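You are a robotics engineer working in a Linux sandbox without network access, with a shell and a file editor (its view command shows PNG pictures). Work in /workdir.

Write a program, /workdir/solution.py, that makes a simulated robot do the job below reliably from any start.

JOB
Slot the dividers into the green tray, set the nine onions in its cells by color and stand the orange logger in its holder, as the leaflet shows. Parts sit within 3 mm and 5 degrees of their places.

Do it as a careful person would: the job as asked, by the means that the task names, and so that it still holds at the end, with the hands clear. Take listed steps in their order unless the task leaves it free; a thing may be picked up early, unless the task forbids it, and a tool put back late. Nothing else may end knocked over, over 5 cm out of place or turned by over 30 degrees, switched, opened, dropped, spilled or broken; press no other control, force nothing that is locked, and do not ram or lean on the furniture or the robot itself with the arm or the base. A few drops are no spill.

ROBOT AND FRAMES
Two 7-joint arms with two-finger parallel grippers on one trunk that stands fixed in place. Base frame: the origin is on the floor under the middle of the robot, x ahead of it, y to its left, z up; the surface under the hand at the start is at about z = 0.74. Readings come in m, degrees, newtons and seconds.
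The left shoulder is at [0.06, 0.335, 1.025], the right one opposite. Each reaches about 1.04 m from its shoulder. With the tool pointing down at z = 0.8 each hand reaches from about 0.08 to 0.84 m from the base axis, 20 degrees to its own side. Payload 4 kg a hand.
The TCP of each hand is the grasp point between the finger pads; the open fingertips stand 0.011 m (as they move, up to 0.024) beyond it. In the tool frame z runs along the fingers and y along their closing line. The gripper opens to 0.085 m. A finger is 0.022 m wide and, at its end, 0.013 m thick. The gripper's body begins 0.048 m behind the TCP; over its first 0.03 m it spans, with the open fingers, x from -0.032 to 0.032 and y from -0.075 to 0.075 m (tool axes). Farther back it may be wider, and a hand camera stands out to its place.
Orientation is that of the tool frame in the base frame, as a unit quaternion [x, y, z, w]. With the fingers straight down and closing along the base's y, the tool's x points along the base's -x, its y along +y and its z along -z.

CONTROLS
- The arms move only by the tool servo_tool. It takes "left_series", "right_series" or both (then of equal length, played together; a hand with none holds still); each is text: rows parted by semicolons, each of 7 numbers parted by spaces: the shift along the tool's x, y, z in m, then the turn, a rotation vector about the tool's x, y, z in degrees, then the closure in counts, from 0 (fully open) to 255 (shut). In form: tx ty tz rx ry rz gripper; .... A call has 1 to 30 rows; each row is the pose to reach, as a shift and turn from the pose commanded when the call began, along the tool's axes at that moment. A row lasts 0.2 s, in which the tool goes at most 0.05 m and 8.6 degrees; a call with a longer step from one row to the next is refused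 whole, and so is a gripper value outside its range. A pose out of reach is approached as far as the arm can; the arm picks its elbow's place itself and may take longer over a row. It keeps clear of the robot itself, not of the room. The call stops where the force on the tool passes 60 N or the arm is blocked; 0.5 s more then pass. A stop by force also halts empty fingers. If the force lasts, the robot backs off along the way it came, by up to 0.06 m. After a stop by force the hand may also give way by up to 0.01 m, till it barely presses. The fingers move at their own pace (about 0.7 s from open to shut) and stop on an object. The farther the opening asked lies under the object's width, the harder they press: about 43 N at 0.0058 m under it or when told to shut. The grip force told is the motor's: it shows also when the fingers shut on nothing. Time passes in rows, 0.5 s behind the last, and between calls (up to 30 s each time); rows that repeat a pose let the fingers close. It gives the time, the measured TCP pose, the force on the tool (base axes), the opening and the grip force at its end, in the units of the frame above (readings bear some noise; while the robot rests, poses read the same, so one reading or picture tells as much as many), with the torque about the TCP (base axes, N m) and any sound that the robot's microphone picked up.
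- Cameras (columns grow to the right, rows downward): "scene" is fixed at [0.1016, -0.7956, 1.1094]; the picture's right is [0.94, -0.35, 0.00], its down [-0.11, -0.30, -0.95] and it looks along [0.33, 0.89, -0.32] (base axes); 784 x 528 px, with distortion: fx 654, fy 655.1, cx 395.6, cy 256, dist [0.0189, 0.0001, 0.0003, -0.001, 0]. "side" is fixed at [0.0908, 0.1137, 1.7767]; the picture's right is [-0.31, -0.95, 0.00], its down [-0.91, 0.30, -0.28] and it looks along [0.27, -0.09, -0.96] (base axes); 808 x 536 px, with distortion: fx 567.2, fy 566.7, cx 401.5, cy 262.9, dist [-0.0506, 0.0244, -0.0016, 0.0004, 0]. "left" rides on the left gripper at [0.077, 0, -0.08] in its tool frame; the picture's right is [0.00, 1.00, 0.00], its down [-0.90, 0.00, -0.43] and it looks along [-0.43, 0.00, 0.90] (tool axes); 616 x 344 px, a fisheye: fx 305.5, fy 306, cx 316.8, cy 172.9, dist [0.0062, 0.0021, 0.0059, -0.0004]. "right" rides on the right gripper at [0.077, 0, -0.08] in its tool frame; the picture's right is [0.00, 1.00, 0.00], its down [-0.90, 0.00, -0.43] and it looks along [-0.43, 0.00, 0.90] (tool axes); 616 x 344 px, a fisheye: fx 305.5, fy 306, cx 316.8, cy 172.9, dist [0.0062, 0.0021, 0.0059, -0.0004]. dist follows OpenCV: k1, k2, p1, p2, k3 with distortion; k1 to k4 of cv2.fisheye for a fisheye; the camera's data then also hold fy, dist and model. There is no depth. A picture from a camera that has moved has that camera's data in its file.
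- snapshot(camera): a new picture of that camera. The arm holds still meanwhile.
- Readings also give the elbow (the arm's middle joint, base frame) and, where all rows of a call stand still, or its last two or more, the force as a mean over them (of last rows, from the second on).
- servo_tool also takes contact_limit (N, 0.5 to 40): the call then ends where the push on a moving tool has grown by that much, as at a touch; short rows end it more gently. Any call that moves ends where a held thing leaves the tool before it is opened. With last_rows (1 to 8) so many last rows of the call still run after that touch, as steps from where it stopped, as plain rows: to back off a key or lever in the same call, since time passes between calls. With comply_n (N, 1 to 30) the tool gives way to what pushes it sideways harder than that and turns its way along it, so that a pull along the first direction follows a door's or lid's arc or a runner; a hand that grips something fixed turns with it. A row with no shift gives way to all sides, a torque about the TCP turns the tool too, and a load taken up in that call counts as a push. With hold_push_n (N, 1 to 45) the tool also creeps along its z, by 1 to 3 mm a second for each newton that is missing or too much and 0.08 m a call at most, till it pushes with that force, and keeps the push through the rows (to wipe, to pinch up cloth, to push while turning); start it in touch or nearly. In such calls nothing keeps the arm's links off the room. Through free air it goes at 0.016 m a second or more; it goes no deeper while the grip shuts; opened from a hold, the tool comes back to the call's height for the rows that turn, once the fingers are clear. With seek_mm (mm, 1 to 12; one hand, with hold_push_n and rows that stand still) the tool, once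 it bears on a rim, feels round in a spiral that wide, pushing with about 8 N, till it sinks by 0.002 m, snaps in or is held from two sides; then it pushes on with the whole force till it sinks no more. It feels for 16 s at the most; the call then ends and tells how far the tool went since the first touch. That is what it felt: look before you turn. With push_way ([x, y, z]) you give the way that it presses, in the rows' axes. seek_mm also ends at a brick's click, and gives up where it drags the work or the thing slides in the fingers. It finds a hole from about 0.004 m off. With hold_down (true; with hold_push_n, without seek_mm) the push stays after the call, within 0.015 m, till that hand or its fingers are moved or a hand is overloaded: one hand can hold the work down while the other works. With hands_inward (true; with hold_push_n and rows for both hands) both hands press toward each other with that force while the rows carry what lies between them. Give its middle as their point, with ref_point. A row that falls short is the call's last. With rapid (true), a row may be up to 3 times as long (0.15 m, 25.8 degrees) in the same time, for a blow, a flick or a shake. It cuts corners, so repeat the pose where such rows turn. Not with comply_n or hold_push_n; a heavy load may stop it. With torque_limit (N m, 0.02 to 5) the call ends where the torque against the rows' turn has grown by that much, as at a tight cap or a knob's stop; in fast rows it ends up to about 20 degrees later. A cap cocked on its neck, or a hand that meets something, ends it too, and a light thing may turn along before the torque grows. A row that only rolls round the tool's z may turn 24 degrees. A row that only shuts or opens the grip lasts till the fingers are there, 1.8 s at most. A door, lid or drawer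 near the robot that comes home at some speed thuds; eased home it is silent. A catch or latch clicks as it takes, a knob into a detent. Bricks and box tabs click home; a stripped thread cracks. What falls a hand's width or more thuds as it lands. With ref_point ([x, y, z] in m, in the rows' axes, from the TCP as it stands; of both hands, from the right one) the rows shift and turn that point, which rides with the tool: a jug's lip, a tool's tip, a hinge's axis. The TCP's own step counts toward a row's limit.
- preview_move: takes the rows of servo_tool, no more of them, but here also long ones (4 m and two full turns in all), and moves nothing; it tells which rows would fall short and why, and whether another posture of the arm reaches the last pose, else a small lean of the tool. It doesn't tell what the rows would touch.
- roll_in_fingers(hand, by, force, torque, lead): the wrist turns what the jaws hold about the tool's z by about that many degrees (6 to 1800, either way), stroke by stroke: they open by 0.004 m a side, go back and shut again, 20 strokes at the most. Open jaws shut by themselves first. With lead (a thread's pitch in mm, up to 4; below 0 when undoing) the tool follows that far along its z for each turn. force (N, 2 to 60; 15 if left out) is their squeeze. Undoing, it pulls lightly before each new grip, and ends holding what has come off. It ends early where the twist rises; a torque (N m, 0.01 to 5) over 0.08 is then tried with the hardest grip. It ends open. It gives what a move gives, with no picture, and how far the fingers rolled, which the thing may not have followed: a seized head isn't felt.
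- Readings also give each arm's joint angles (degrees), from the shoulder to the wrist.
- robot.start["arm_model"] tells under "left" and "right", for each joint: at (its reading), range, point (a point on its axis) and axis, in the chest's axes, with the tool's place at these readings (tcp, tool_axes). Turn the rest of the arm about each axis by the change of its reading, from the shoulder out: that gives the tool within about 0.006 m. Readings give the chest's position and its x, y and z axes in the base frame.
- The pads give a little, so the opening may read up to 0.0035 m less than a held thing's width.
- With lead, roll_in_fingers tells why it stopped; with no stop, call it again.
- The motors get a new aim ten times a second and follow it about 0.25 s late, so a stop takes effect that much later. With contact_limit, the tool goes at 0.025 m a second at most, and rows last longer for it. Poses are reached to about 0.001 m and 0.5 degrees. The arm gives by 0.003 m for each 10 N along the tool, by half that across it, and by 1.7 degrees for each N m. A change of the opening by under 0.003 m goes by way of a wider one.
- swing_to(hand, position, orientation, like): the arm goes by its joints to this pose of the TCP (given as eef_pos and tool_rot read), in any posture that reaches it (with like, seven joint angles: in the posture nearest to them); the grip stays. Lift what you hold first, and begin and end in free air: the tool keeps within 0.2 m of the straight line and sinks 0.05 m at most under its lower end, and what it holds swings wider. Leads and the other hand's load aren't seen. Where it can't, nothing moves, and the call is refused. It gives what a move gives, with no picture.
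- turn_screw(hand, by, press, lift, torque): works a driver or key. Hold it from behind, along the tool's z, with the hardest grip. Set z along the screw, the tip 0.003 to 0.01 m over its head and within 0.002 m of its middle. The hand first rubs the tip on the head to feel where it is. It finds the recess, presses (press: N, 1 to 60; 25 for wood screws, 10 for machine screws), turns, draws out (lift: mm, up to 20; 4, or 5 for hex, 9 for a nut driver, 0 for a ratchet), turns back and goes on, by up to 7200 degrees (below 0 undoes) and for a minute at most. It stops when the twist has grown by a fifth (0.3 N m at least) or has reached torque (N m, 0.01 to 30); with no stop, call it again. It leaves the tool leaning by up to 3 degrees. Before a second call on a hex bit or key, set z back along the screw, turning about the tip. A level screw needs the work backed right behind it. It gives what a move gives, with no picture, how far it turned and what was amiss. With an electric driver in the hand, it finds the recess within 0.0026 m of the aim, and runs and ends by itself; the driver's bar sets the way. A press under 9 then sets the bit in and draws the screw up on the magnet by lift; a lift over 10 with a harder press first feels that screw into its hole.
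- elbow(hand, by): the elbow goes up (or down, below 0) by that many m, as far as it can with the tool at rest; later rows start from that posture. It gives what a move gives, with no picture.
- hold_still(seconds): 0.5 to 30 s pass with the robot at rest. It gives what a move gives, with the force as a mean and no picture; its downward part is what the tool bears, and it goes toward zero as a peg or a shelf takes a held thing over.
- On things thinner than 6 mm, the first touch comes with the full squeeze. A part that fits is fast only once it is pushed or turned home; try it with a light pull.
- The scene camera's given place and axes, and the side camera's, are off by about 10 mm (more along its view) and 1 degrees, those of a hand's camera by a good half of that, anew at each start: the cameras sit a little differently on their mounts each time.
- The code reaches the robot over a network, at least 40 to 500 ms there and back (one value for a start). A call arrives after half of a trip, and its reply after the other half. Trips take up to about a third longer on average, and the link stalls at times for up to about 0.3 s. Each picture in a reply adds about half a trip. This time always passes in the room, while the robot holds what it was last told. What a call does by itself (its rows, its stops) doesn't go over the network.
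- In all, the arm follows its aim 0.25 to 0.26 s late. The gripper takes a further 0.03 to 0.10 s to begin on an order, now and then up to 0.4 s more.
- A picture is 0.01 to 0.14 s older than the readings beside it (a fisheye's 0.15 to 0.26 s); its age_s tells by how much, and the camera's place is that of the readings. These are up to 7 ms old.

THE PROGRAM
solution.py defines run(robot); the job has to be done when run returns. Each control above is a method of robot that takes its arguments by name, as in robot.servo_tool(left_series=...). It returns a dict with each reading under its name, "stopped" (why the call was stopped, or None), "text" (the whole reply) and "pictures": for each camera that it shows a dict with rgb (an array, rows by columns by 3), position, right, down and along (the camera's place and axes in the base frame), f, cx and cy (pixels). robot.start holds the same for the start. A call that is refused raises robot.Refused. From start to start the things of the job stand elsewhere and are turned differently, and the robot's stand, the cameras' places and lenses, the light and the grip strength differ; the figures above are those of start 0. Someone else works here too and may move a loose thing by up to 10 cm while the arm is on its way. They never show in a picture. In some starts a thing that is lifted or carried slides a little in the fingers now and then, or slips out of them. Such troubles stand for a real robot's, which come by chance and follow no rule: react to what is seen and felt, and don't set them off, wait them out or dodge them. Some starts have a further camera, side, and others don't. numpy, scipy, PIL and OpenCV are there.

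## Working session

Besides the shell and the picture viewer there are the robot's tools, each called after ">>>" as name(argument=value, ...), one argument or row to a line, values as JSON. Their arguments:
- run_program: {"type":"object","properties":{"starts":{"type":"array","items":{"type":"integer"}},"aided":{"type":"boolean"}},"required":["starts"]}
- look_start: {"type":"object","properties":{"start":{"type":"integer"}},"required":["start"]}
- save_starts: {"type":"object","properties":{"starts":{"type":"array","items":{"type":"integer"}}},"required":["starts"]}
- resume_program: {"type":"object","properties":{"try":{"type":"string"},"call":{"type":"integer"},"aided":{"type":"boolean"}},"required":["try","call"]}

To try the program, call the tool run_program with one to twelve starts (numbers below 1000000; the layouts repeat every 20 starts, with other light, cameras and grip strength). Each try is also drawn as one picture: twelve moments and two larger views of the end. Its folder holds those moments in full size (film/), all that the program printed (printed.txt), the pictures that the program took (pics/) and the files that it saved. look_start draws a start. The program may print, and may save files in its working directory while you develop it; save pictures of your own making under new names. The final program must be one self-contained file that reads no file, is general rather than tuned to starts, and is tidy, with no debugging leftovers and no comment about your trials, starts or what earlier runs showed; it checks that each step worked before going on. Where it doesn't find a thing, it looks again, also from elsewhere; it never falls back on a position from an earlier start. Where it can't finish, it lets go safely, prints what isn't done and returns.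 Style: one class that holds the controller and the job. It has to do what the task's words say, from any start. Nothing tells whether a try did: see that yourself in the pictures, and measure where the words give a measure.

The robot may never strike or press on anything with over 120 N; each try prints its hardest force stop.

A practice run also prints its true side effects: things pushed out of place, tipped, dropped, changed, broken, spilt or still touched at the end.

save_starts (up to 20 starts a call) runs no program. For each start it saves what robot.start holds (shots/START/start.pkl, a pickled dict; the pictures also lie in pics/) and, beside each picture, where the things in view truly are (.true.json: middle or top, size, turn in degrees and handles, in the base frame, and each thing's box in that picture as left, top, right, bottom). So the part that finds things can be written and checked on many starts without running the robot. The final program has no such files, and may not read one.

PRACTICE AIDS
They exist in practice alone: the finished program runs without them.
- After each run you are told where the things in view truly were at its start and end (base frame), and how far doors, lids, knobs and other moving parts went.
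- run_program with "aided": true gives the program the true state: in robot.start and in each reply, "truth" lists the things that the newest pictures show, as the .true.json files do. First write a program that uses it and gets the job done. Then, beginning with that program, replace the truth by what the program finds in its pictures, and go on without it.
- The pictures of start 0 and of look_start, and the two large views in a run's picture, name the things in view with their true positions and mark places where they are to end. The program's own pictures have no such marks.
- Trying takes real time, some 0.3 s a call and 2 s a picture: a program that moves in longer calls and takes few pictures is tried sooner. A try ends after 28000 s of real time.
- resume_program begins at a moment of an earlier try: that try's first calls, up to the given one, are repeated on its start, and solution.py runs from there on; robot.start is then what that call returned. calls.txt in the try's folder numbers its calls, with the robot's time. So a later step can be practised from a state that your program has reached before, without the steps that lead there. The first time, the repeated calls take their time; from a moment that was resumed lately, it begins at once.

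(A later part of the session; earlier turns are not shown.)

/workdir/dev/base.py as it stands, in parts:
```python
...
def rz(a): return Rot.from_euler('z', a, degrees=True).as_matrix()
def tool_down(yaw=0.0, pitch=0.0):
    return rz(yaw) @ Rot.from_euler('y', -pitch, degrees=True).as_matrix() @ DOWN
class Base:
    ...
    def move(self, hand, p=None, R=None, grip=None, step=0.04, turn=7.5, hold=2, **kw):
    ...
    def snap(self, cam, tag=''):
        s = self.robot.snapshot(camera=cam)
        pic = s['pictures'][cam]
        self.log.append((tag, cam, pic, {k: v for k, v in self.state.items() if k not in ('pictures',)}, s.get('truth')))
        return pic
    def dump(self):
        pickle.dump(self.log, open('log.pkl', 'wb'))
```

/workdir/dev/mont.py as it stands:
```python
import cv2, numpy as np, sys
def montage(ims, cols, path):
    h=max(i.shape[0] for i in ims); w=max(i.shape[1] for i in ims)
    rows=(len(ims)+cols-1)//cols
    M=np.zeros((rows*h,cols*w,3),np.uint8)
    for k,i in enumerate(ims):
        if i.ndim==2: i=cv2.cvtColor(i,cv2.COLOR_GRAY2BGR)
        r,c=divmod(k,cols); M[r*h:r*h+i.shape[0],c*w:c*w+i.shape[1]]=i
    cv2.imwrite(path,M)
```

View /workdir/view/a.png

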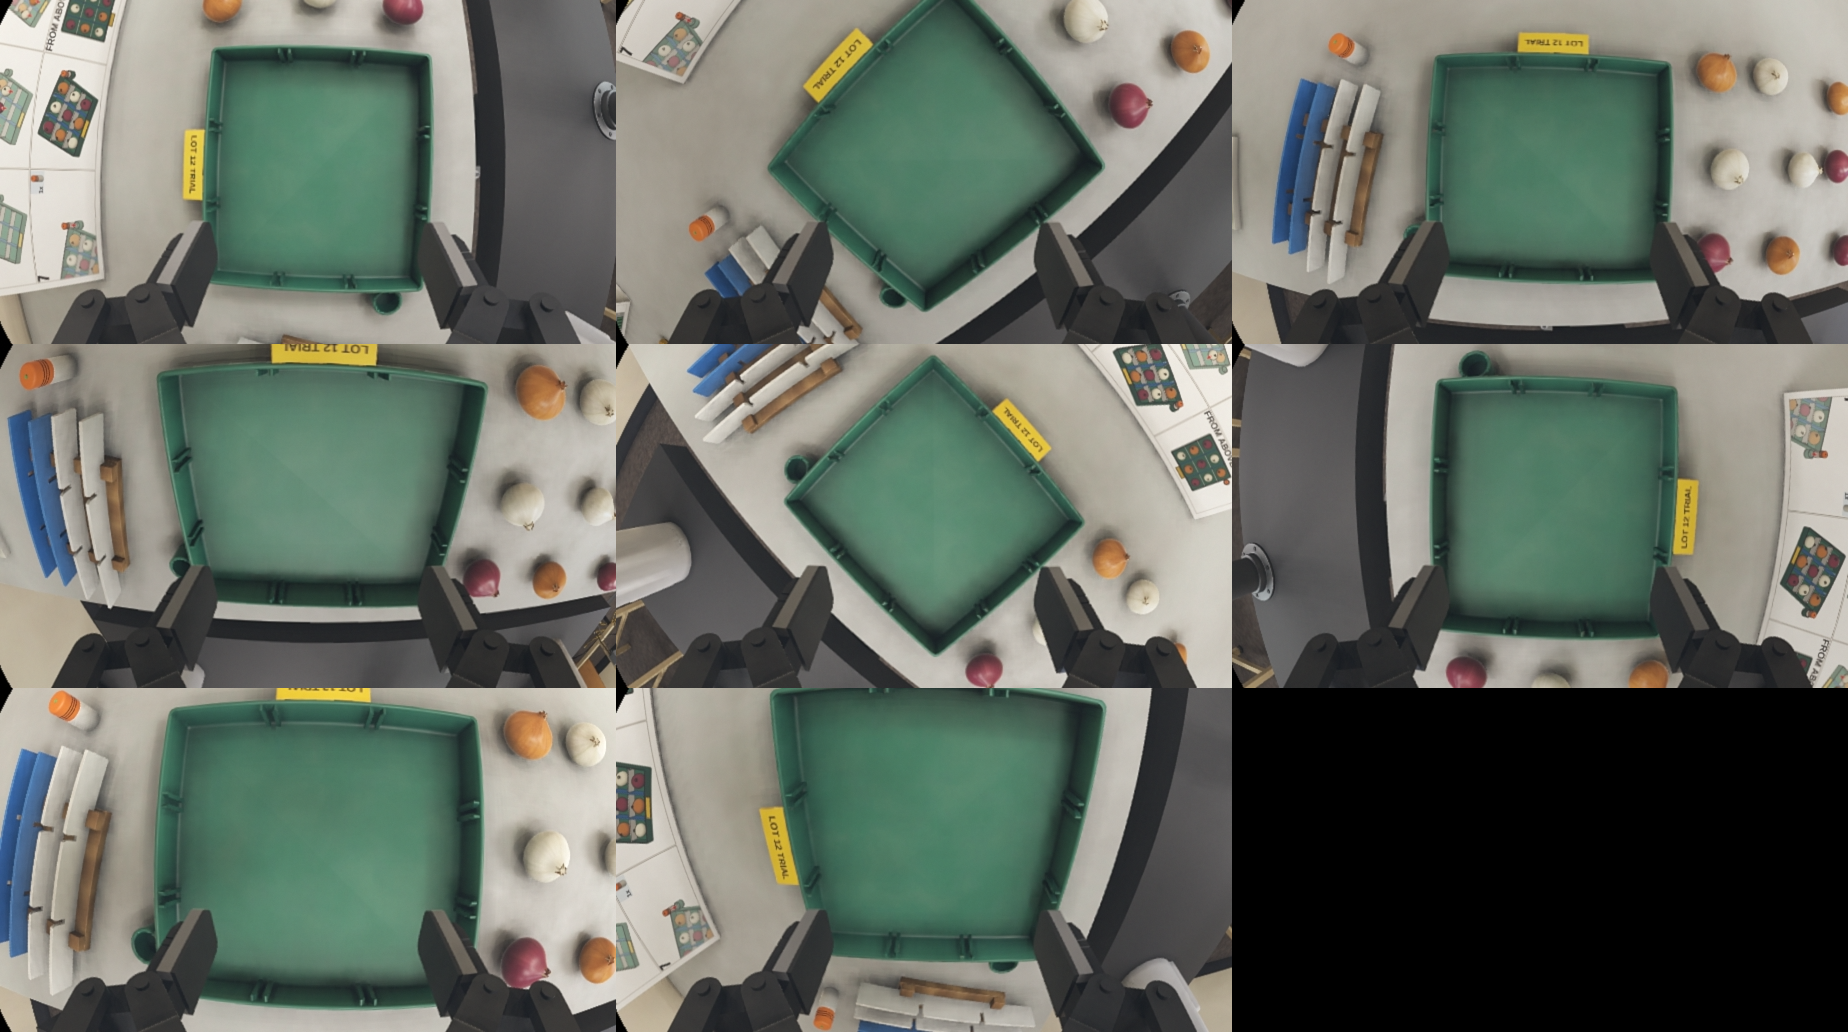

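```bash
cd /workdir; cat dev/base.py > solution.py; cat >> solution.py <<'E'
def run(robot):
    b = Base(robot)
    T = robot.start['truth']
    yaw = {'left':0,'right':0}
    sgn = {h: np.sign(robot.start['arm_model'][h]['axis'][6][2]) for h in yaw}
    sh = {'left':np.array([0.06,0.335]),'right':np.array([0.06,-0.335])}
    az = lambda h,p: np.degrees(np.arctan2(*(np.array(p[:2])-sh[h])[::-1]))
    def go(h,p,y,pitch=0):
        j=b.state[h+'_joint angles'][6]; p0=b.cmd[h][0]
        c=min((y+360*k for k in range(-2,3)), key=lambda v: abs(j+sgn[h]*(v-yaw[h]-az(h,p)+az(h,p0))))
        if abs(c-yaw[h])>150:
            b.move(h,(p0+p)/2,tool_down((c+yaw[h])/2,pitch/2),hold=0,turn=8)
        b.move(h,p,tool_down(c,pitch),hold=1,turn=8); yaw[h]=c
    def look(h,t,d,y,pitch,tag):
        R=tool_down(y,pitch); p=np.array(t)-R@np.array([-0.43,0,0.903])*d-R@np.array([0.077,0,-0.08])
        go(h,p,y,pitch); b.snap(h,tag)
    tr=[t for t in T if t['name']=='trial tray'][0]
    c=np.array(tr['centre'])+rz(tr['yaw'])@[-0.016,0.0115,0.019]
    go('right',np.array([0.38,-0.33,1.08]),180,-30); b.snap('right','survey')
    go('left',np.array([0.38,0.17,1.08]),180,-30); b.snap('left','survey')
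    go('left',np.array([0.45,0.17,1.08]),180,-55); b.snap('left','leaflet')
    go('left',np.array([0.45,0.40,1.08]),90,-25); b.snap('left','survey')
    a=az('left',c)+180
    for dy,pitch,d,o in [(-80,-25,0.27,(0.05,0)),(-40,-5,0.27,(0,0.04)),(0,-25,0.2,(0,0)),(40,-5,0.27,(0,-0.04)),(80,-25,0.27,(-0.05,0))]:
        look('left',c+rz(a+dy)@[-0.0,o[0]+o[1],0],d,a+dy,pitch,'cal')
    ds=[t for t in T if 'divider' in t['name']]
    rc=np.mean([t['centre'] for t in ds],0)+[0,0,0.016]; ry=ds[0]['yaw']+180
    look('left',rc,0.26,ry,-15,'rack')
    look('left',rc,0.2,ry-90,-15,'rack90')
    lg=[t for t in T if 'logger' in t['name']][0]['centre']
    look('left',np.array(lg)+[0,0,0.029],0.24,180,-35,'logger')
    go('left',np.array([0.32,0.45,1.05]),180,0)
    a=az('right',c)+180
    for dy,pitch,d,o in [(70,-25,0.27,(0.05,0)),(0,-10,0.26,(0,0)),(0,-30,0.2,(0,0)),(-70,-25,0.27,(-0.05,0))]:
        look('right',c+rz(a+dy)@[-0.0,o[0]+o[1],0],d,a+dy,pitch,'cal')
    on=sorted([t for t in T if 'white onion' in t['name']],key=lambda t:t['centre'][0])
    go('right',np.array(on[0]['centre'])+[0,0,0.2],180,0)
    for t in on[:2]:
        go('right',np.array(t['centre'])+[0,0,0.12],90,0); b.snap('right','onion')
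    b.dump()
E
cd dev; python3 -c "
from mont import *
ims=[]
for s,(x,y) in [(0,(480,0)),(6,(250,0)),(4,(480,20)),(2,(350,0))]:
    i=cv2.imread(f'../shots/{s}/pics/000_scene.png')[y:y+200,x:x+220]; i=(255*(i/255.)**.55).astype(np.uint8); ims.append(cv2.resize(i,None,fx=3,fy=3,interpolation=cv2.INTER_CUBIC))
montage(ims,2,'../view/a.png')"
```

```text
(no output)
```

View /workdir/view/a.png

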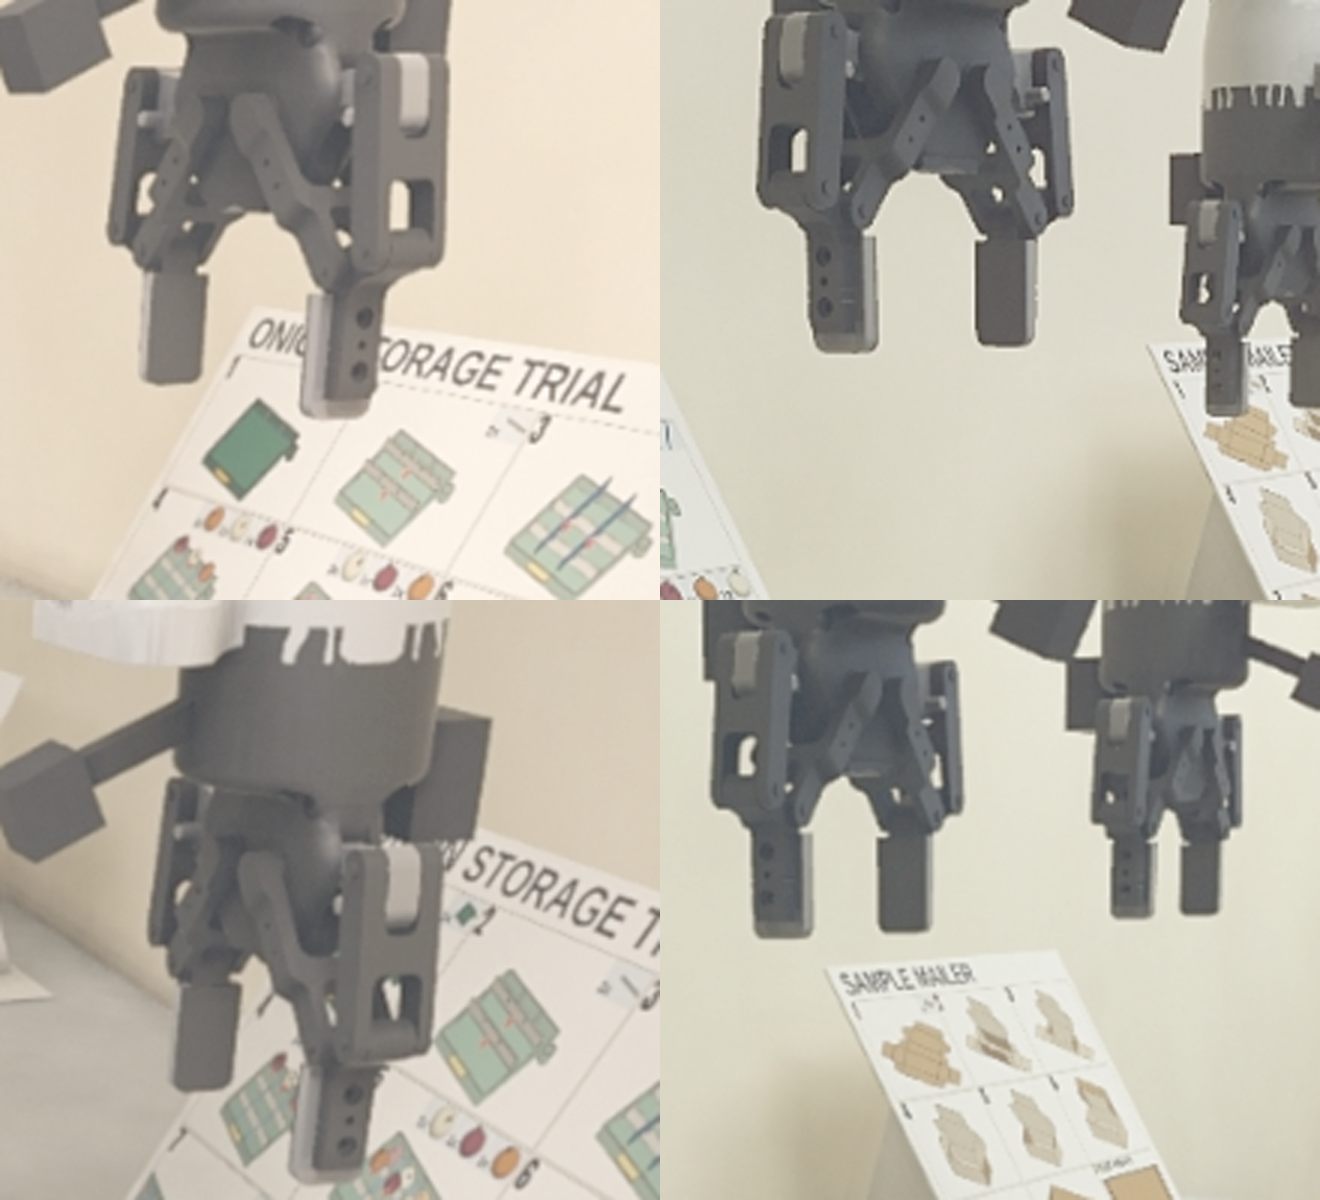

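>>> run_program(
  starts=[20,21,22,23,24,25,26,27,28,29],
  aided=true,
)

```text
start 20: the program ran to its end; ended at 68 s after 40 calls; force stops 0; side effects: none; picture: runs/005_start20/film.png
truly, at the start (base frame, m): trial tray middle [0.398, 0.107, 0.758], turned 88.0 degrees; white divider middle [0.374, 0.356, 0.766], turned -16.0 degrees; blue divider middle [0.393, 0.426, 0.766], turned -16.0 degrees; white divider middle [0.364, 0.322, 0.766], turned -16.0 degrees; blue divider middle [0.383, 0.391, 0.766], turned -16.0 degrees; humidity logger middle [0.528, 0.33, 0.769], turned 43.0 degrees; small white onion middle [0.386, -0.232, 0.761], turned -94.0 degrees; small brown onion middle [0.49, -0.328, 0.762], turned -83.0 degrees; small red onion middle [0.292, -0.09, 0.761], turned -109.0 degrees; small brown onion middle [0.496, -0.097, 0.762], turned -11.0 degrees; small red onion middle [0.267, -0.35, 0.761], turned -101.0 degrees; small white onion middle [0.502, -0.182, 0.761], turned 119.0 degrees; small red onion middle [0.392, -0.312, 0.761], turned -81.0 degrees; small white onion middle [0.386, -0.109, 0.761], turned 173.0 degrees; small brown onion middle [0.278, -0.202, 0.762], turned 48.0 degrees; wooden comb stand middle [0.379, 0.374, 0.75], turned -106.0 degrees
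truly, at the end (base frame, m): trial tray middle [0.398, 0.107, 0.758], turned 88.0 degrees; white divider middle [0.374, 0.356, 0.766], turned -16.0 degrees; blue divider middle [0.393, 0.426, 0.766], turned -16.0 degrees; white divider middle [0.364, 0.322, 0.766], turned -16.0 degrees; blue divider middle [0.383, 0.391, 0.766], turned -16.0 degrees; humidity logger middle [0.528, 0.33, 0.769], turned 43.0 degrees; small white onion middle [0.386, -0.232, 0.761], turned -94.0 degrees; small brown onion middle [0.49, -0.328, 0.762], turned -83.0 degrees; small red onion middle [0.292, -0.09, 0.761], turned -109.0 degrees; small brown onion middle [0.496, -0.097, 0.762], turned -11.0 degrees; small red onion middle [0.267, -0.35, 0.761], turned -101.0 degrees; small white onion middle [0.502, -0.182, 0.761], turned 119.0 degrees; small red onion middle [0.392, -0.312, 0.761], turned -81.0 degrees; small white onion middle [0.386, -0.109, 0.761], turned 173.0 degrees; small brown onion middle [0.278, -0.202, 0.762], turned 48.0 degrees; wooden comb stand middle [0.379, 0.374, 0.75], turned -106.0 degrees
, 138.2, 141.0, 84.7, 10.4, -80.1] [260.0, -90.0]
move left [0.4083 0.1327 0.9436] err mm [-2.3  1.5 -0.7] deg [-0.14 -0.05  0.09] F [-0.2, -0.5, 0.3] 0.0851 None clock 31.2 J [162.7, -26.6, 116.2, 110.1, 32.6, 58.0, -64.1] [280.0, -120.0]
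move left [0.3271 0.1047 0.942 ] err mm [23.7  8.8  1.2] deg [ -2.51   5.17 -11.17] F [-0.4, 0.5, 0.7] 0.0851 None clock 33.7 J [175.2, -39.1, 94.5, 116.8, 57.0, 81.1, -135.4] [310.0, -40.0]
move left [0.3723 0.3755 0.9405] err mm [ 71.3  -5.1 -18.3] deg [ -2.68   5.37 -11.19] F [0.5, 0.1, 0.5] 0.0851 None clock 36.8 J [119.1, -77.3, 62.5, 116.3, 68.1, 96.3, -35.2] [210.0, -230.0]
move left [0.3833 0.3904 0.8815] err mm [ 69.5 -10.3 -18.2] deg [ -2.33   5.04 -10.96] F [-0.4, -0.4, -0.2] 0.0851 None clock 40.4 J [123.4, -84.0, 75.2, 98.8, 61.9, 100.9, 68.3] [110.0, -310.0]
move left [0.471 0.33  0.925] err mm [ 59.4 -23.6 -22.3] deg [ -2.57   5.29 -10.92] F [0.3, 0.0, 0.2] 0.0851 None clock 44.5 J [121.5, -46.4, 97.8, 126.4, 84.7, 40.5, -64.7] [240.0, -240.0]
move left [0.32 0.45 1.05] err mm [ 95.2   6.4 -15.8] deg [ -2.76   5.05 -10.91] F [0.2, 0.4, -0.3] 0.0851 None clock 47.0 J [108.2, -45.6, 83.0, 93.4, 41.0, 96.4, -15.0] [210.0, -200.0]
move right [0.4463 0.0899 0.942 ] err mm [ 0.6 -0.3  0.2] deg [ 0.09  0.26 -0.27] F [-0.6, -0.1, -0.3] 0.0851 None clock 51.3 J [8.0, 50.6, -54.8, 73.7, 16.4, 64.7, 68.6] [280.0, -130.0]
move right [0.3904 0.0973 0.9355] err mm [-0.1 -1.1  0.1] deg [-0.13  0.08  0.06] F [0.3, 0.0, -0.3] 0.0851 None clock 54.2 J [37.5, 32.1, -23.1, 87.8, 15.8, 53.2, -12.2] [220.0, -220.0]
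move right [0.3601 0.0576 0.8686] err mm [-2.  -0.2  1.3] deg [-0.12  0.07 -0.01] F [0.0, -0.7, 0.2] 0.0851 None clock 56.3 J [50.6, 24.4, -2.0, 124.7, 30.8, 1.2, -30.2] [350.0, -260.0]
move right [0.3686 0.1492 0.942 ] err mm [-0.7 -0.5  0.2] deg [-0.15 -0.1  -0.07] F [0.0, 0.1, -1.0] 0.0851 None clock 59.3 J [87.2, 40.9, 30.9, 76.5, 5.8, 63.1, -83.5] [70.0, -290.0]
move right [ 0.386 -0.232  0.961] err mm [-0.6  0.9 -1. ] deg [-0.    0.11 -0.  ] F [0.1, 0.9, 0.5] 0.0851 None clock 62.5 J [40.3, 10.6, 27.8, 113.0, -5.8, 57.8, -9.8] [240.0, -190.0]
move right [ 0.386 -0.232  0.881] err mm [-0.9  0.7 -0.3] deg [0.08 0.24 0.08] F [-0.1, 0.7, -0.2] 0.0851 None clock 65.8 J [50.6, 21.6, 44.2, 121.2, -21.4, 45.1, -82.9] [150.0, -360.0]
move right [ 0.386 -0.109  0.881] err mm [-0.9 -0.1  0.6] deg [-0.08  0.08  0.08] F [0.1, -0.8, -0.5] 0.0851 None clock 67.9 J [65.1, 27.7, 43.1, 111.8, -24.3, 50.0, -99.0] [120.0, -360.0]

start 21: the program ran to its end; ended at 74 s after 40 calls; force stops 0; side effects: none; picture: runs/005_start21/film.png
truly, at the start (base frame, m): trial tray middle [0.382, 0.075, 0.758], turned -90.0 degrees; white divider middle [0.399, 0.359, 0.766], turned 18.0 degrees; blue divider middle [0.377, 0.427, 0.766], turned 18.0 degrees; white divider middle [0.41, 0.324, 0.766], turned 18.0 degrees; blue divider middle [0.388, 0.393, 0.766], turned 18.0 degrees; humidity logger middle [0.611, 0.401, 0.769], turned 59.0 degrees; small white onion middle [0.38, -0.195, 0.761], turned -104.0 degrees; small brown onion middle [0.471, -0.275, 0.762], turned -88.0 degrees; small red onion middle [0.282, -0.112, 0.761], turned 124.0 degrees; small brown onion middle [0.474, -0.149, 0.762], turned 23.0 degrees; small red onion middle [0.272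, -0.324, 0.761], turned 52.0 degrees; small white onion middle [0.587, -0.209, 0.761], turned 112.0 degrees; small red onion middle [0.378, -0.321, 0.761], turned -12.0 degrees; small white onion middle [0.367, -0.113, 0.761], turned 136.0 degrees; small brown onion middle [0.288, -0.202, 0.762], turned 63.0 degrees; leaflet middle [0.693, 0.08, 0.873], turned -87.0 degrees
truly, at the end (base frame, m): trial tray middle [0.382, 0.075, 0.758], turned -90.0 degrees; white divider middle [0.399, 0.359, 0.766], turned 18.0 degrees; blue divider middle [0.377, 0.427, 0.766], turned 18.0 degrees; white divider middle [0.41, 0.324, 0.766], turned 18.0 degrees; blue divider middle [0.388, 0.393, 0.766], turned 18.0 degrees; humidity logger middle [0.611, 0.401, 0.769], turned 59.0 degrees; small white onion middle [0.38, -0.195, 0.761], turned -104.0 degrees; small brown onion middle [0.471, -0.275, 0.762], turned -88.0 degrees; small red onion middle [0.282, -0.112, 0.761], turned 124.0 degrees; small brown onion middle [0.474, -0.149, 0.762], turned 23.0 degrees; small red onion middle [0.272, -0.324, 0.761], turned 52.0 degrees; small white onion middle [0.587, -0.209, 0.761], turned 112.0 degrees; small red onion middle [0.378, -0.321, 0.761], turned -12.0 degrees; small white onion middle [0.367, -0.113, 0.761], turned 136.0 degrees; small brown onion middle [0.288, -0.202, 0.762], turned 63.0 degrees; wooden comb stand middle [0.394, 0.376, 0.75], turned -72.0 degrees
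.6, 139.3, 140.4, 86.3, 10.1, -81.2] [260.0, -90.0]
move left [0.4155 0.1326 0.9436] err mm [-2.   0.1  1.6] deg [-0.29  0.18 -0.04] F [0.9, 0.4, 0.4] 0.0851 None clock 34.2 J [163.0, -27.5, 116.4, 108.4, 32.8, 59.2, -64.2] [280.0, -120.0]
move left [0.3345 0.1037 0.942 ] err mm [23.2  7.5  2.9] deg [ -2.62   5.2  -10.9 ] F [0.0, 0.0, -0.4] 0.0851 None clock 37.1 J [175.4, -39.1, 95.7, 115.5, 56.9, 81.0, -134.6] [310.0, -40.0]
move left [0.3874 0.3738 0.9405] err mm [ 74.4  -8.4 -15. ] deg [ -2.82   5.2  -10.96] F [0.6, 0.4, -0.7] 0.0851 None clock 40.1 J [121.2, -63.3, 74.6, 115.8, 67.5, 86.2, -68.4] [250.0, -180.0]
move left [0.3881 0.3922 0.8815] err mm [ 71.2 -11.2 -19. ] deg [ -2.68   4.89 -11.07] F [0.2, 1.1, 0.1] 0.0851 None clock 44.1 J [120.2, -88.5, 68.2, 105.6, 68.3, 99.6, 31.1] [150.0, -280.0]
move left [0.554 0.401 0.925] err mm [ 73.5 -42.6 -33.2] deg [ -2.57   5.18 -10.92] F [-0.5, -0.3, 0.1] 0.0851 None clock 47.6 J [126.0, -81.8, 74.9, 108.8, 96.9, 78.3, -47.1] [220.0, -130.0]
move left [0.32 0.45 1.05] err mm [100.5   6.4 -12.8] deg [ -2.76   4.94 -10.8 ] F [0.0, 0.7, -0.1] 0.0851 None clock 50.7 J [110.7, -51.9, 76.2, 92.3, 46.1, 102.5, -21.2] [210.0, -200.0]
move right [0.4538 0.0888 0.942 ] err mm [-0.8  0.   0.8] deg [-0.   -0.04  0.09] F [-1.1, 0.5, 0.1] 0.0851 None clock 55.1 J [8.3, 50.2, -53.5, 72.9, 15.6, 65.0, 69.4] [280.0, -130.0]
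move right [0.3981 0.0968 0.9355] err mm [0.1 1.6 1.4] deg [-0.04 -0.22 -0.07] F [0.3, -0.1, 1.6] 0.0851 None clock 58.5 J [38.0, 32.4, -21.7, 86.8, 15.3, 53.4, -11.9] [220.0, -220.0]
move right [0.3673 0.0575 0.8686] err mm [ 1.1 -0.2 -0.9] deg [ 0.01 -0.17  0.09] F [-0.4, -0.4, 0.5] 0.0851 None clock 61.0 J [49.8, 25.2, -1.7, 124.0, 30.9, 0.8, -29.9] [260.0, -260.0]
move right [0.3769 0.149  0.942 ] err mm [ 0.5 -0.9 -0.5] deg [ 0.17 -0.17  0.18] F [0.2, -0.9, -0.1] 0.0851 None clock 64.4 J [85.9, 41.2, 30.4, 75.9, 5.9, 62.9, -83.3] [80.0, -290.0]
move right [ 0.367 -0.113  0.961] err mm [-0.2  2.2 -0.2] deg [-0.    0.11 -0.11] F [0.0, 0.1, -0.9] 0.0851 None clock 67.4 J [51.9, 15.0, 20.8, 106.6, -6.3, 59.6, -28.6] [210.0, -220.0]
move right [ 0.367 -0.113  0.881] err mm [ 0.5 -0.4 -0.4] deg [ 0.08  0.24 -0.  ] F [-0.2, -0.4, -0.2] 0.0851 None clock 70.9 J [63.6, 24.9, 38.8, 114.8, -21.2, 47.5, -102.8] [120.0, -360.0]
move right [ 0.38  -0.195  0.881] err mm [-0.2 -0.2  0.9] deg [0.24 0.24 0.16] F [1.2, 0.8, 0.1] 0.0851 None clock 73.0 J [53.2, 21.5, 39.9, 119.8, -19.7, 45.2, -91.1] [140.0, -360.0]

start 22: the program ran to its end; ended at 71 s after 40 calls; force stops 0; side effects: none; picture: runs/005_start22/film.png
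truly, at the start (base frame, m): trial tray middle [0.49, 0.008, 0.758], turned 2.0 degrees; white divider middle [0.442, 0.329, 0.766], turned 36.0 degrees; blue divider middle [0.401, 0.388, 0.766], turned 36.0 degrees; white divider middle [0.463, 0.3, 0.766], turned 36.0 degrees; blue divider middle [0.422, 0.358, 0.766], turned 36.0 degrees; humidity logger middle [0.622, 0.28, 0.769], turned 180.0 degrees; small white onion middle [0.472, -0.252, 0.761], turned -107.0 degrees; small brown onion middle [0.539, -0.344, 0.762], turned -113.0 degrees; small red onion middle [0.292, -0.172, 0.761], turned 58.0 degrees; small brown onion middle [0.486, -0.169, 0.762], turned 16.0 degrees; small red onion middle [0.416, -0.427, 0.761], turned 159.0 degrees; small white onion middle [0.702, -0.23, 0.761], turned 124.0 degrees; small red onion middle [0.405, -0.332, 0.761], turned 64.0 degrees; small white onion middle [0.397, -0.205, 0.761], turned 3.0 degrees; small brown onion middle [0.328, -0.291, 0.762], turned -166.0 degrees; leaflet middle [0.812, 0.114, 0.873], turned -84.0 degrees
truly, at the end (base frame, m): trial tray middle [0.49, 0.008, 0.758], turned 2.0 degrees; white divider middle [0.442, 0.329, 0.766], turned 36.0 degrees; blue divider middle [0.401, 0.388, 0.766], turned 36.0 degrees; white divider middle [0.463, 0.3, 0.766], turned 36.0 degrees; blue divider middle [0.422, 0.358, 0.766], turned 36.0 degrees; humidity logger middle [0.622, 0.28, 0.769], turned 180.0 degrees; small white onion middle [0.472, -0.252, 0.761], turned -107.0 degrees; small brown onion middle [0.539, -0.344, 0.762], turned -113.0 degrees; small red onion middle [0.292, -0.172, 0.761], turned 58.0 degrees; small brown onion middle [0.486, -0.169, 0.762], turned 16.0 degrees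; small red onion middle [0.416, -0.427, 0.761], turned 159.0 degrees; small white onion middle [0.702, -0.23, 0.761], turned 124.0 degrees; small red onion middle [0.405, -0.332, 0.761], turned 64.0 degrees; small white onion middle [0.397, -0.205, 0.761], turned 3.0 degrees; small brown onion middle [0.328, -0.291, 0.762], turned -166.0 degrees; air nozzle middle [0.419, 0.571, 0.763], turned 180.0 degrees
.7] [240.0, -120.0]
move left [0.4964 0.06   0.9436] err mm [ 6.5  3.1 -5. ] deg [-2.12  0.6  -4.31] F [0.4, 0.0, -0.4] 0.0853 None clock 32.5 J [171.4, -48.3, 108.0, 88.4, 50.0, 74.1, -67.4] [260.0, -110.0]
move left [0.4149 0.0329 0.942 ] err mm [47.1 20.8 -2.5] deg [ -6.16   9.63 -24.43] F [-0.1, 0.5, 0.1] 0.0853 None clock 34.7 J [175.3, -53.4, 94.1, 98.4, 67.2, 85.6, -109.4] [280.0, -60.0]
move left [0.4268 0.34   0.9405] err mm [168.9 -13.4 -44.6] deg [ -6.16   9.8  -24.19] F [-0.2, -0.2, -0.3] 0.0853 None clock 37.7 J [140.6, -67.8, 89.4, 86.9, 70.1, 88.4, -59.9] [240.0, -160.0]
move left [0.4218 0.3578 0.8815] err mm [165.6 -14.9 -45.8] deg [ -6.36   9.61 -24.29] F [0.1, -0.3, 0.0] 0.0853 None clock 41.5 J [136.5, -87.3, 77.7, 76.9, 70.2, 97.6, 39.8] [130.0, -270.0]
move left [0.565 0.28  0.925] err mm [128.2 -64.9 -56.2] deg [ -6.18   9.73 -24.64] F [0.2, -0.2, -0.7] 0.0853 None clock 44.5 J [144.4, -81.4, 82.3, 89.3, 88.9, 70.8, -33.4] [200.0, -140.0]
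move left [0.32 0.45 1.05] err mm [246.3  31.3 -48.8] deg [ -6.13   9.25 -24.28] F [0.1, 0.2, -0.1] 0.0853 None clock 47.7 J [134.7, -60.3, 95.7, 57.6, 55.0, 110.1, 8.9] [170.0, -210.0]
move right [0.5323 0.0048 0.942 ] err mm [ 1.4  1.4 -1.4] deg [ 0.14  0.06 -0.02] F [0.3, 0.0, -0.8] 0.0853 None clock 51.8 J [-137.4, -47.1, -133.6, 71.8, -56.4, 85.6, 117.6] [300.0, -60.0]
move right [0.4792 0.0237 0.9355] err mm [ 0.4 -0.1  0.5] deg [ 0.08 -0.24 -0.16] F [-0.5, -1.0, 0.1] 0.0853 None clock 55.0 J [-105.4, -47.5, -109.3, 85.4, -51.8, 71.2, 40.8] [220.0, -170.0]
move right [ 0.4413 -0.0087  0.8686] err mm [-1.4  1.6 -1.8] deg [-0.02 -0.01 -0.24] F [0.4, 0.2, 0.0] 0.0853 None clock 57.3 J [-98.4, -41.9, -113.7, 122.1, -90.8, 40.8, 84.2] [260.0, -90.0]
move right [0.4688 0.0791 0.942 ] err mm [-0.9  0.1 -0.4] deg [-0.05 -0.19  0.02] F [-0.2, 0.5, -0.8] 0.0853 None clock 61.9 J [-92.7, -79.3, -67.4, 72.6, -69.7, 94.8, -36.9] [140.0, -270.0]
move right [ 0.397 -0.205  0.961] err mm [ 0.9 -1.   2.2] deg [-0.    0.11 -0.23] F [-0.1, 0.3, 0.0] 0.0853 None clock 65.0 J [-108.7, -54.4, -74.1, 107.2, -51.4, 92.4, 41.7] [230.0, -180.0]
move right [ 0.397 -0.205  0.881] err mm [-0.4 -0.8 -0.4] deg [-0.24  0.08 -0.08] F [-0.4, 0.3, 0.6] 0.0853 None clock 68.4 J [-113.2, -72.5, -70.4, 115.4, -65.4, 99.1, -36.4] [140.0, -280.0]
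move right [ 0.472 -0.252  0.881] err mm [1.2 0.2 0.3] deg [-0.08  0.08 -0.  ] F [0.8, 0.1, -0.2] 0.0853 None clock 70.4 J [-126.2, -71.5, -76.2, 104.1, -68.4, 98.1, -35.9] [140.0, -270.0]

start 23: the program ran to its end; ended at 63 s after 40 calls; force stops 0; side effects: none; picture: runs/005_start23/film.png
truly, at the start (base frame, m): trial tray middle [0.353, 0.13, 0.758], turned -94.0 degrees; white divider middle [0.354, 0.398, 0.766], turned -29.0 degrees; blue divider middle [0.388, 0.461, 0.766], turned -29.0 degrees; white divider middle [0.337, 0.366, 0.766], turned -29.0 degrees; blue divider middle [0.371, 0.43, 0.766], turned -29.0 degrees; humidity logger middle [0.525, 0.222, 0.769], turned -90.0 degrees; small white onion middle [0.392, -0.182, 0.761], turned -94.0 degrees; small brown onion middle [0.565, -0.21, 0.762], turned -76.0 degrees; small red onion middle [0.302, -0.093, 0.761], turned 116.0 degrees; small brown onion middle [0.533, 0.013, 0.762], turned 8.0 degrees; small red onion middle [0.276, -0.205, 0.761], turned 133.0 degrees; small white onion middle [0.525, -0.091, 0.761], turned 124.0 degrees; small red onion middle [0.516, -0.293, 0.761], turned -119.0 degrees; small white onion middle [0.437, -0.087, 0.761], turned 139.0 degrees; small brown onion middle [0.373, -0.253, 0.762], turned 69.0 degrees; leaflet middle [0.718, 0.141, 0.873], turned -83.0 degrees
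truly, at the end (base frame, m): trial tray middle [0.353, 0.13, 0.758], turned -94.0 degrees; white divider middle [0.354, 0.398, 0.766], turned -29.0 degrees; blue divider middle [0.388, 0.461, 0.766], turned -29.0 degrees; white divider middle [0.337, 0.366, 0.766], turned -29.0 degrees; blue divider middle [0.371, 0.43, 0.766], turned -29.0 degrees; humidity logger middle [0.525, 0.222, 0.769], turned -90.0 degrees; small white onion middle [0.392, -0.182, 0.761], turned -94.0 degrees; small brown onion middle [0.565, -0.21, 0.762], turned -76.0 degrees; small red onion middle [0.302, -0.093, 0.761], turned 116.0 degrees; small brown onion middle [0.533, 0.013, 0.762], turned 8.0 degrees; small red onion middle [0.276, -0.205, 0.761], turned 133.0 degrees; small white onion middle [0.525, -0.091, 0.761], turned 124.0 degrees; small red onion middle [0.516, -0.293, 0.761], turned -119.0 degrees; small white onion middle [0.437, -0.087, 0.761], turned 139.0 degrees; small brown onion middle [0.373, -0.253, 0.762], turned 69.0 degrees; wooden comb stand middle [0.363, 0.414, 0.75], turned -119.0 degrees
truly, parts that move: brown mailer left inner wall turns from 90 (shut) to 0 (open) degrees: 0 at the start, 0 to 0 on the way, 0 at the end
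5.3 J [172.6, -8.5, 144.9, 145.1, 18.8, 5.5, -8.7] [210.0, -180.0]
move left [0.3843 0.1883 0.9436] err mm [  4.9 -13.    7.8] deg [ 1.89  1.58 -4.05] F [-0.3, 0.4, 0.0] 0.0853 None clock 27.5 J [170.3, -15.4, 137.6, 112.4, 17.2, 55.6, -45.3] [280.0, -130.0]
move left [0.3058 0.1533 0.942 ] err mm [12.4 -3.6  8.4] deg [ 0.32  3.41 -8.34] F [0.0, 0.2, 0.1] 0.0853 None clock 30.3 J [175.0, -33.4, 94.8, 121.0, 51.3, 81.4, -143.0] [320.0, -30.0]
move left [0.3569 0.4169 0.9405] err mm [ 45.8 -13.6   5.9] deg [ 0.48  3.42 -8.24] F [0.0, 0.8, 0.2] 0.0853 None clock 33.5 J [117.7, -83.0, 48.1, 119.0, 65.1, 110.3, -28.8] [200.0, -230.0]
move left [0.3709 0.4289 0.8815] err mm [ 45.7 -15.3   7.1] deg [ 0.61  3.35 -7.97] F [-0.5, 0.0, -0.6] 0.0853 None clock 36.9 J [117.8, -77.3, 76.3, 102.7, 57.4, 100.9, 80.0] [100.0, -320.0]
move left [0.468 0.222 0.925] err mm [ 17.9 -28.4   0.4] deg [ 0.88  3.36 -8.14] F [0.3, -0.6, -0.2] 0.0853 None clock 41.3 J [144.7, -30.8, 103.7, 130.3, 84.2, 41.7, -90.9] [270.0, -90.0]
move left [0.32 0.45 1.05] err mm [ 58.3 -10.7  10.7] deg [ 0.46  3.21 -8.14] F [0.4, 0.3, 0.1] 0.0853 None clock 44.0 J [102.8, -43.1, 72.4, 98.7, 39.7, 98.5, -23.6] [220.0, -190.0]
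move right [0.4258 0.1488 0.942 ] err mm [1.9 0.5 0.5] deg [0.08 0.06 0.08] F [-0.2, -0.5, -0.4] 0.0855 None clock 48.1 J [17.9, 53.0, -51.4, 65.3, 15.5, 68.4, 70.3] [280.0, -130.0]
move right [0.3696 0.1514 0.9355] err mm [0.5 0.7 1.1] deg [ 0.09 -0.18  0.23] F [-0.4, -0.3, 1.0] 0.0855 None clock 50.8 J [45.1, 35.6, -20.5, 80.8, 15.1, 55.9, -10.7] [210.0, -220.0]
move right [0.3428 0.1093 0.8686] err mm [-0.5 -0.8 -0.2] deg [ 0.21 -0.05  0.08] F [-0.5, 0.6, -0.4] 0.0855 None clock 52.7 J [53.5, 27.5, -4.4, 119.2, 27.6, 3.6, -26.5] [250.0, -250.0]
move right [0.3434 0.2013 0.942 ] err mm [-0.4 -0.7 -0.5] deg [ 0.16 -0.12  0.04] F [0.2, 0.3, -0.7] 0.0855 None clock 55.5 J [87.8, 44.1, 27.0, 68.9, 6.9, 66.0, -83.5] [50.0, -290.0]
move right [ 0.392 -0.182  0.961] err mm [0.2 0.7 0.1] deg [ 0.23  0.   -0.11] F [0.1, -0.5, -0.7] 0.0855 None clock 58.4 J [44.5, 13.4, 25.3, 109.1, -6.8, 58.9, -16.3] [220.0, -200.0]
move right [ 0.392 -0.182  0.881] err mm [-0.4 -1.1 -1.3] deg [ 0.   -0.16 -0.08] F [-0.7, 0.0, 0.9] 0.0855 None clock 61.6 J [54.4, 23.6, 40.7, 117.5, -21.3, 46.0, -91.2] [130.0, -360.0]
move right [ 0.437 -0.087  0.881] err mm [-0.1 -1.6 -3.2] deg [ 0.   -0.16 -0.  ] F [0.1, 0.0, -0.5] 0.0855 None clock 63.2 J [58.7, 33.3, 39.3, 101.9, -25.4, 53.9, -98.8] [110.0, -360.0]

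start 24: the program ran to its end; ended at 63 s after 40 calls; force stops 0; side effects: none; picture: runs/005_start24/film.png
truly, at the start (base frame, m): trial tray middle [0.37, 0.119, 0.758], turned 174.0 degrees; white divider middle [0.379, 0.361, 0.766], turned 24.0 degrees; blue divider middle [0.349, 0.427, 0.766], turned 24.0 degrees; white divider middle [0.394, 0.328, 0.766], turned 24.0 degrees; blue divider middle [0.364, 0.394, 0.766], turned 24.0 degrees; humidity logger middle [0.583, 0.346, 0.769], turned 30.0 degrees; small white onion middle [0.4, -0.188, 0.761], turned 104.0 degrees; small brown onion middle [0.454, -0.269, 0.762], turned -102.0 degrees; small red onion middle [0.293, -0.074, 0.761], turned 121.0 degrees; small brown onion middle [0.478, -0.108, 0.762], turned 31.0 degrees; small red onion middle [0.26, -0.246, 0.761], turned 85.0 degrees; small white onion middle [0.548, -0.206, 0.761], turned -70.0 degrees; small red onion middle [0.326, -0.232, 0.761], turned 179.0 degrees; small white onion middle [0.385, -0.092, 0.761], turned 143.0 degrees; small brown onion middle [0.253, -0.157, 0.762], turned 54.0 degrees; wooden comb stand middle [0.372, 0.377, 0.75], turned -66.0 degrees
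truly, at the end (base frame, m): trial tray middle [0.37, 0.119, 0.758], turned 174.0 degrees; white divider middle [0.379, 0.361, 0.766], turned 24.0 degrees; blue divider middle [0.349, 0.427, 0.766], turned 24.0 degrees; white divider middle [0.394, 0.328, 0.766], turned 24.0 degrees; blue divider middle [0.364, 0.394, 0.766], turned 24.0 degrees; humidity logger middle [0.583, 0.346, 0.769], turned 30.0 degrees; small white onion middle [0.4, -0.188, 0.761], turned 104.0 degrees; small brown onion middle [0.454, -0.269, 0.762], turned -102.0 degrees; small red onion middle [0.293, -0.074, 0.761], turned 121.0 degrees; small brown onion middle [0.478, -0.108, 0.762], turned 31.0 degrees; small red onion middle [0.26, -0.246, 0.761], turned 85.0 degrees; small white onion middle [0.548, -0.206, 0.761], turned -70.0 degrees; small red onion middle [0.326, -0.232, 0.761], turned 179.0 degrees; small white onion middle [0.385, -0.092, 0.761], turned 143.0 degrees; small brown onion middle [0.253, -0.157, 0.762], turned 54.0 degrees; wooden comb stand middle [0.372, 0.377, 0.75], turned -66.0 degrees
k 27.6 J [153.0, -40.0, 93.9, 143.6, 90.4, 45.1, -90.5] [260.0, -80.0]
move left [0.406  0.1478 0.9436] err mm [-1.1  0.3 -0.7] deg [ 0.14  0.07 -0.08] F [0.8, -0.3, 0.2] 0.085 None clock 29.7 J [154.3, -39.7, 95.4, 111.2, 47.6, 69.7, -80.7] [280.0, -120.0]
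move left [0.3255 0.1176 0.942 ] err mm [17.6  7.4 -0.1] deg [-2.36  3.79 -8.51] F [0.0, 0.5, 0.8] 0.085 None clock 31.6 J [175.1, -41.3, 91.4, 118.6, 57.9, 84.6, -143.1] [320.0, -30.0]
move left [0.3656 0.3749 0.9405] err mm [ 56.6  -0.5 -13.4] deg [-2.23  4.05 -8.51] F [0.7, 0.4, 0.3] 0.085 None clock 34.7 J [120.1, -66.3, 66.8, 122.9, 68.0, 93.2, -84.3] [260.0, -160.0]
move left [0.3644 0.3933 0.8815] err mm [ 55.4  -4.4 -13.6] deg [-2.18  3.88 -8.48] F [0.9, 0.4, -0.2] 0.085 None clock 38.7 J [115.6, -89.7, 63.5, 114.9, 68.0, 100.3, 17.7] [160.0, -280.0]
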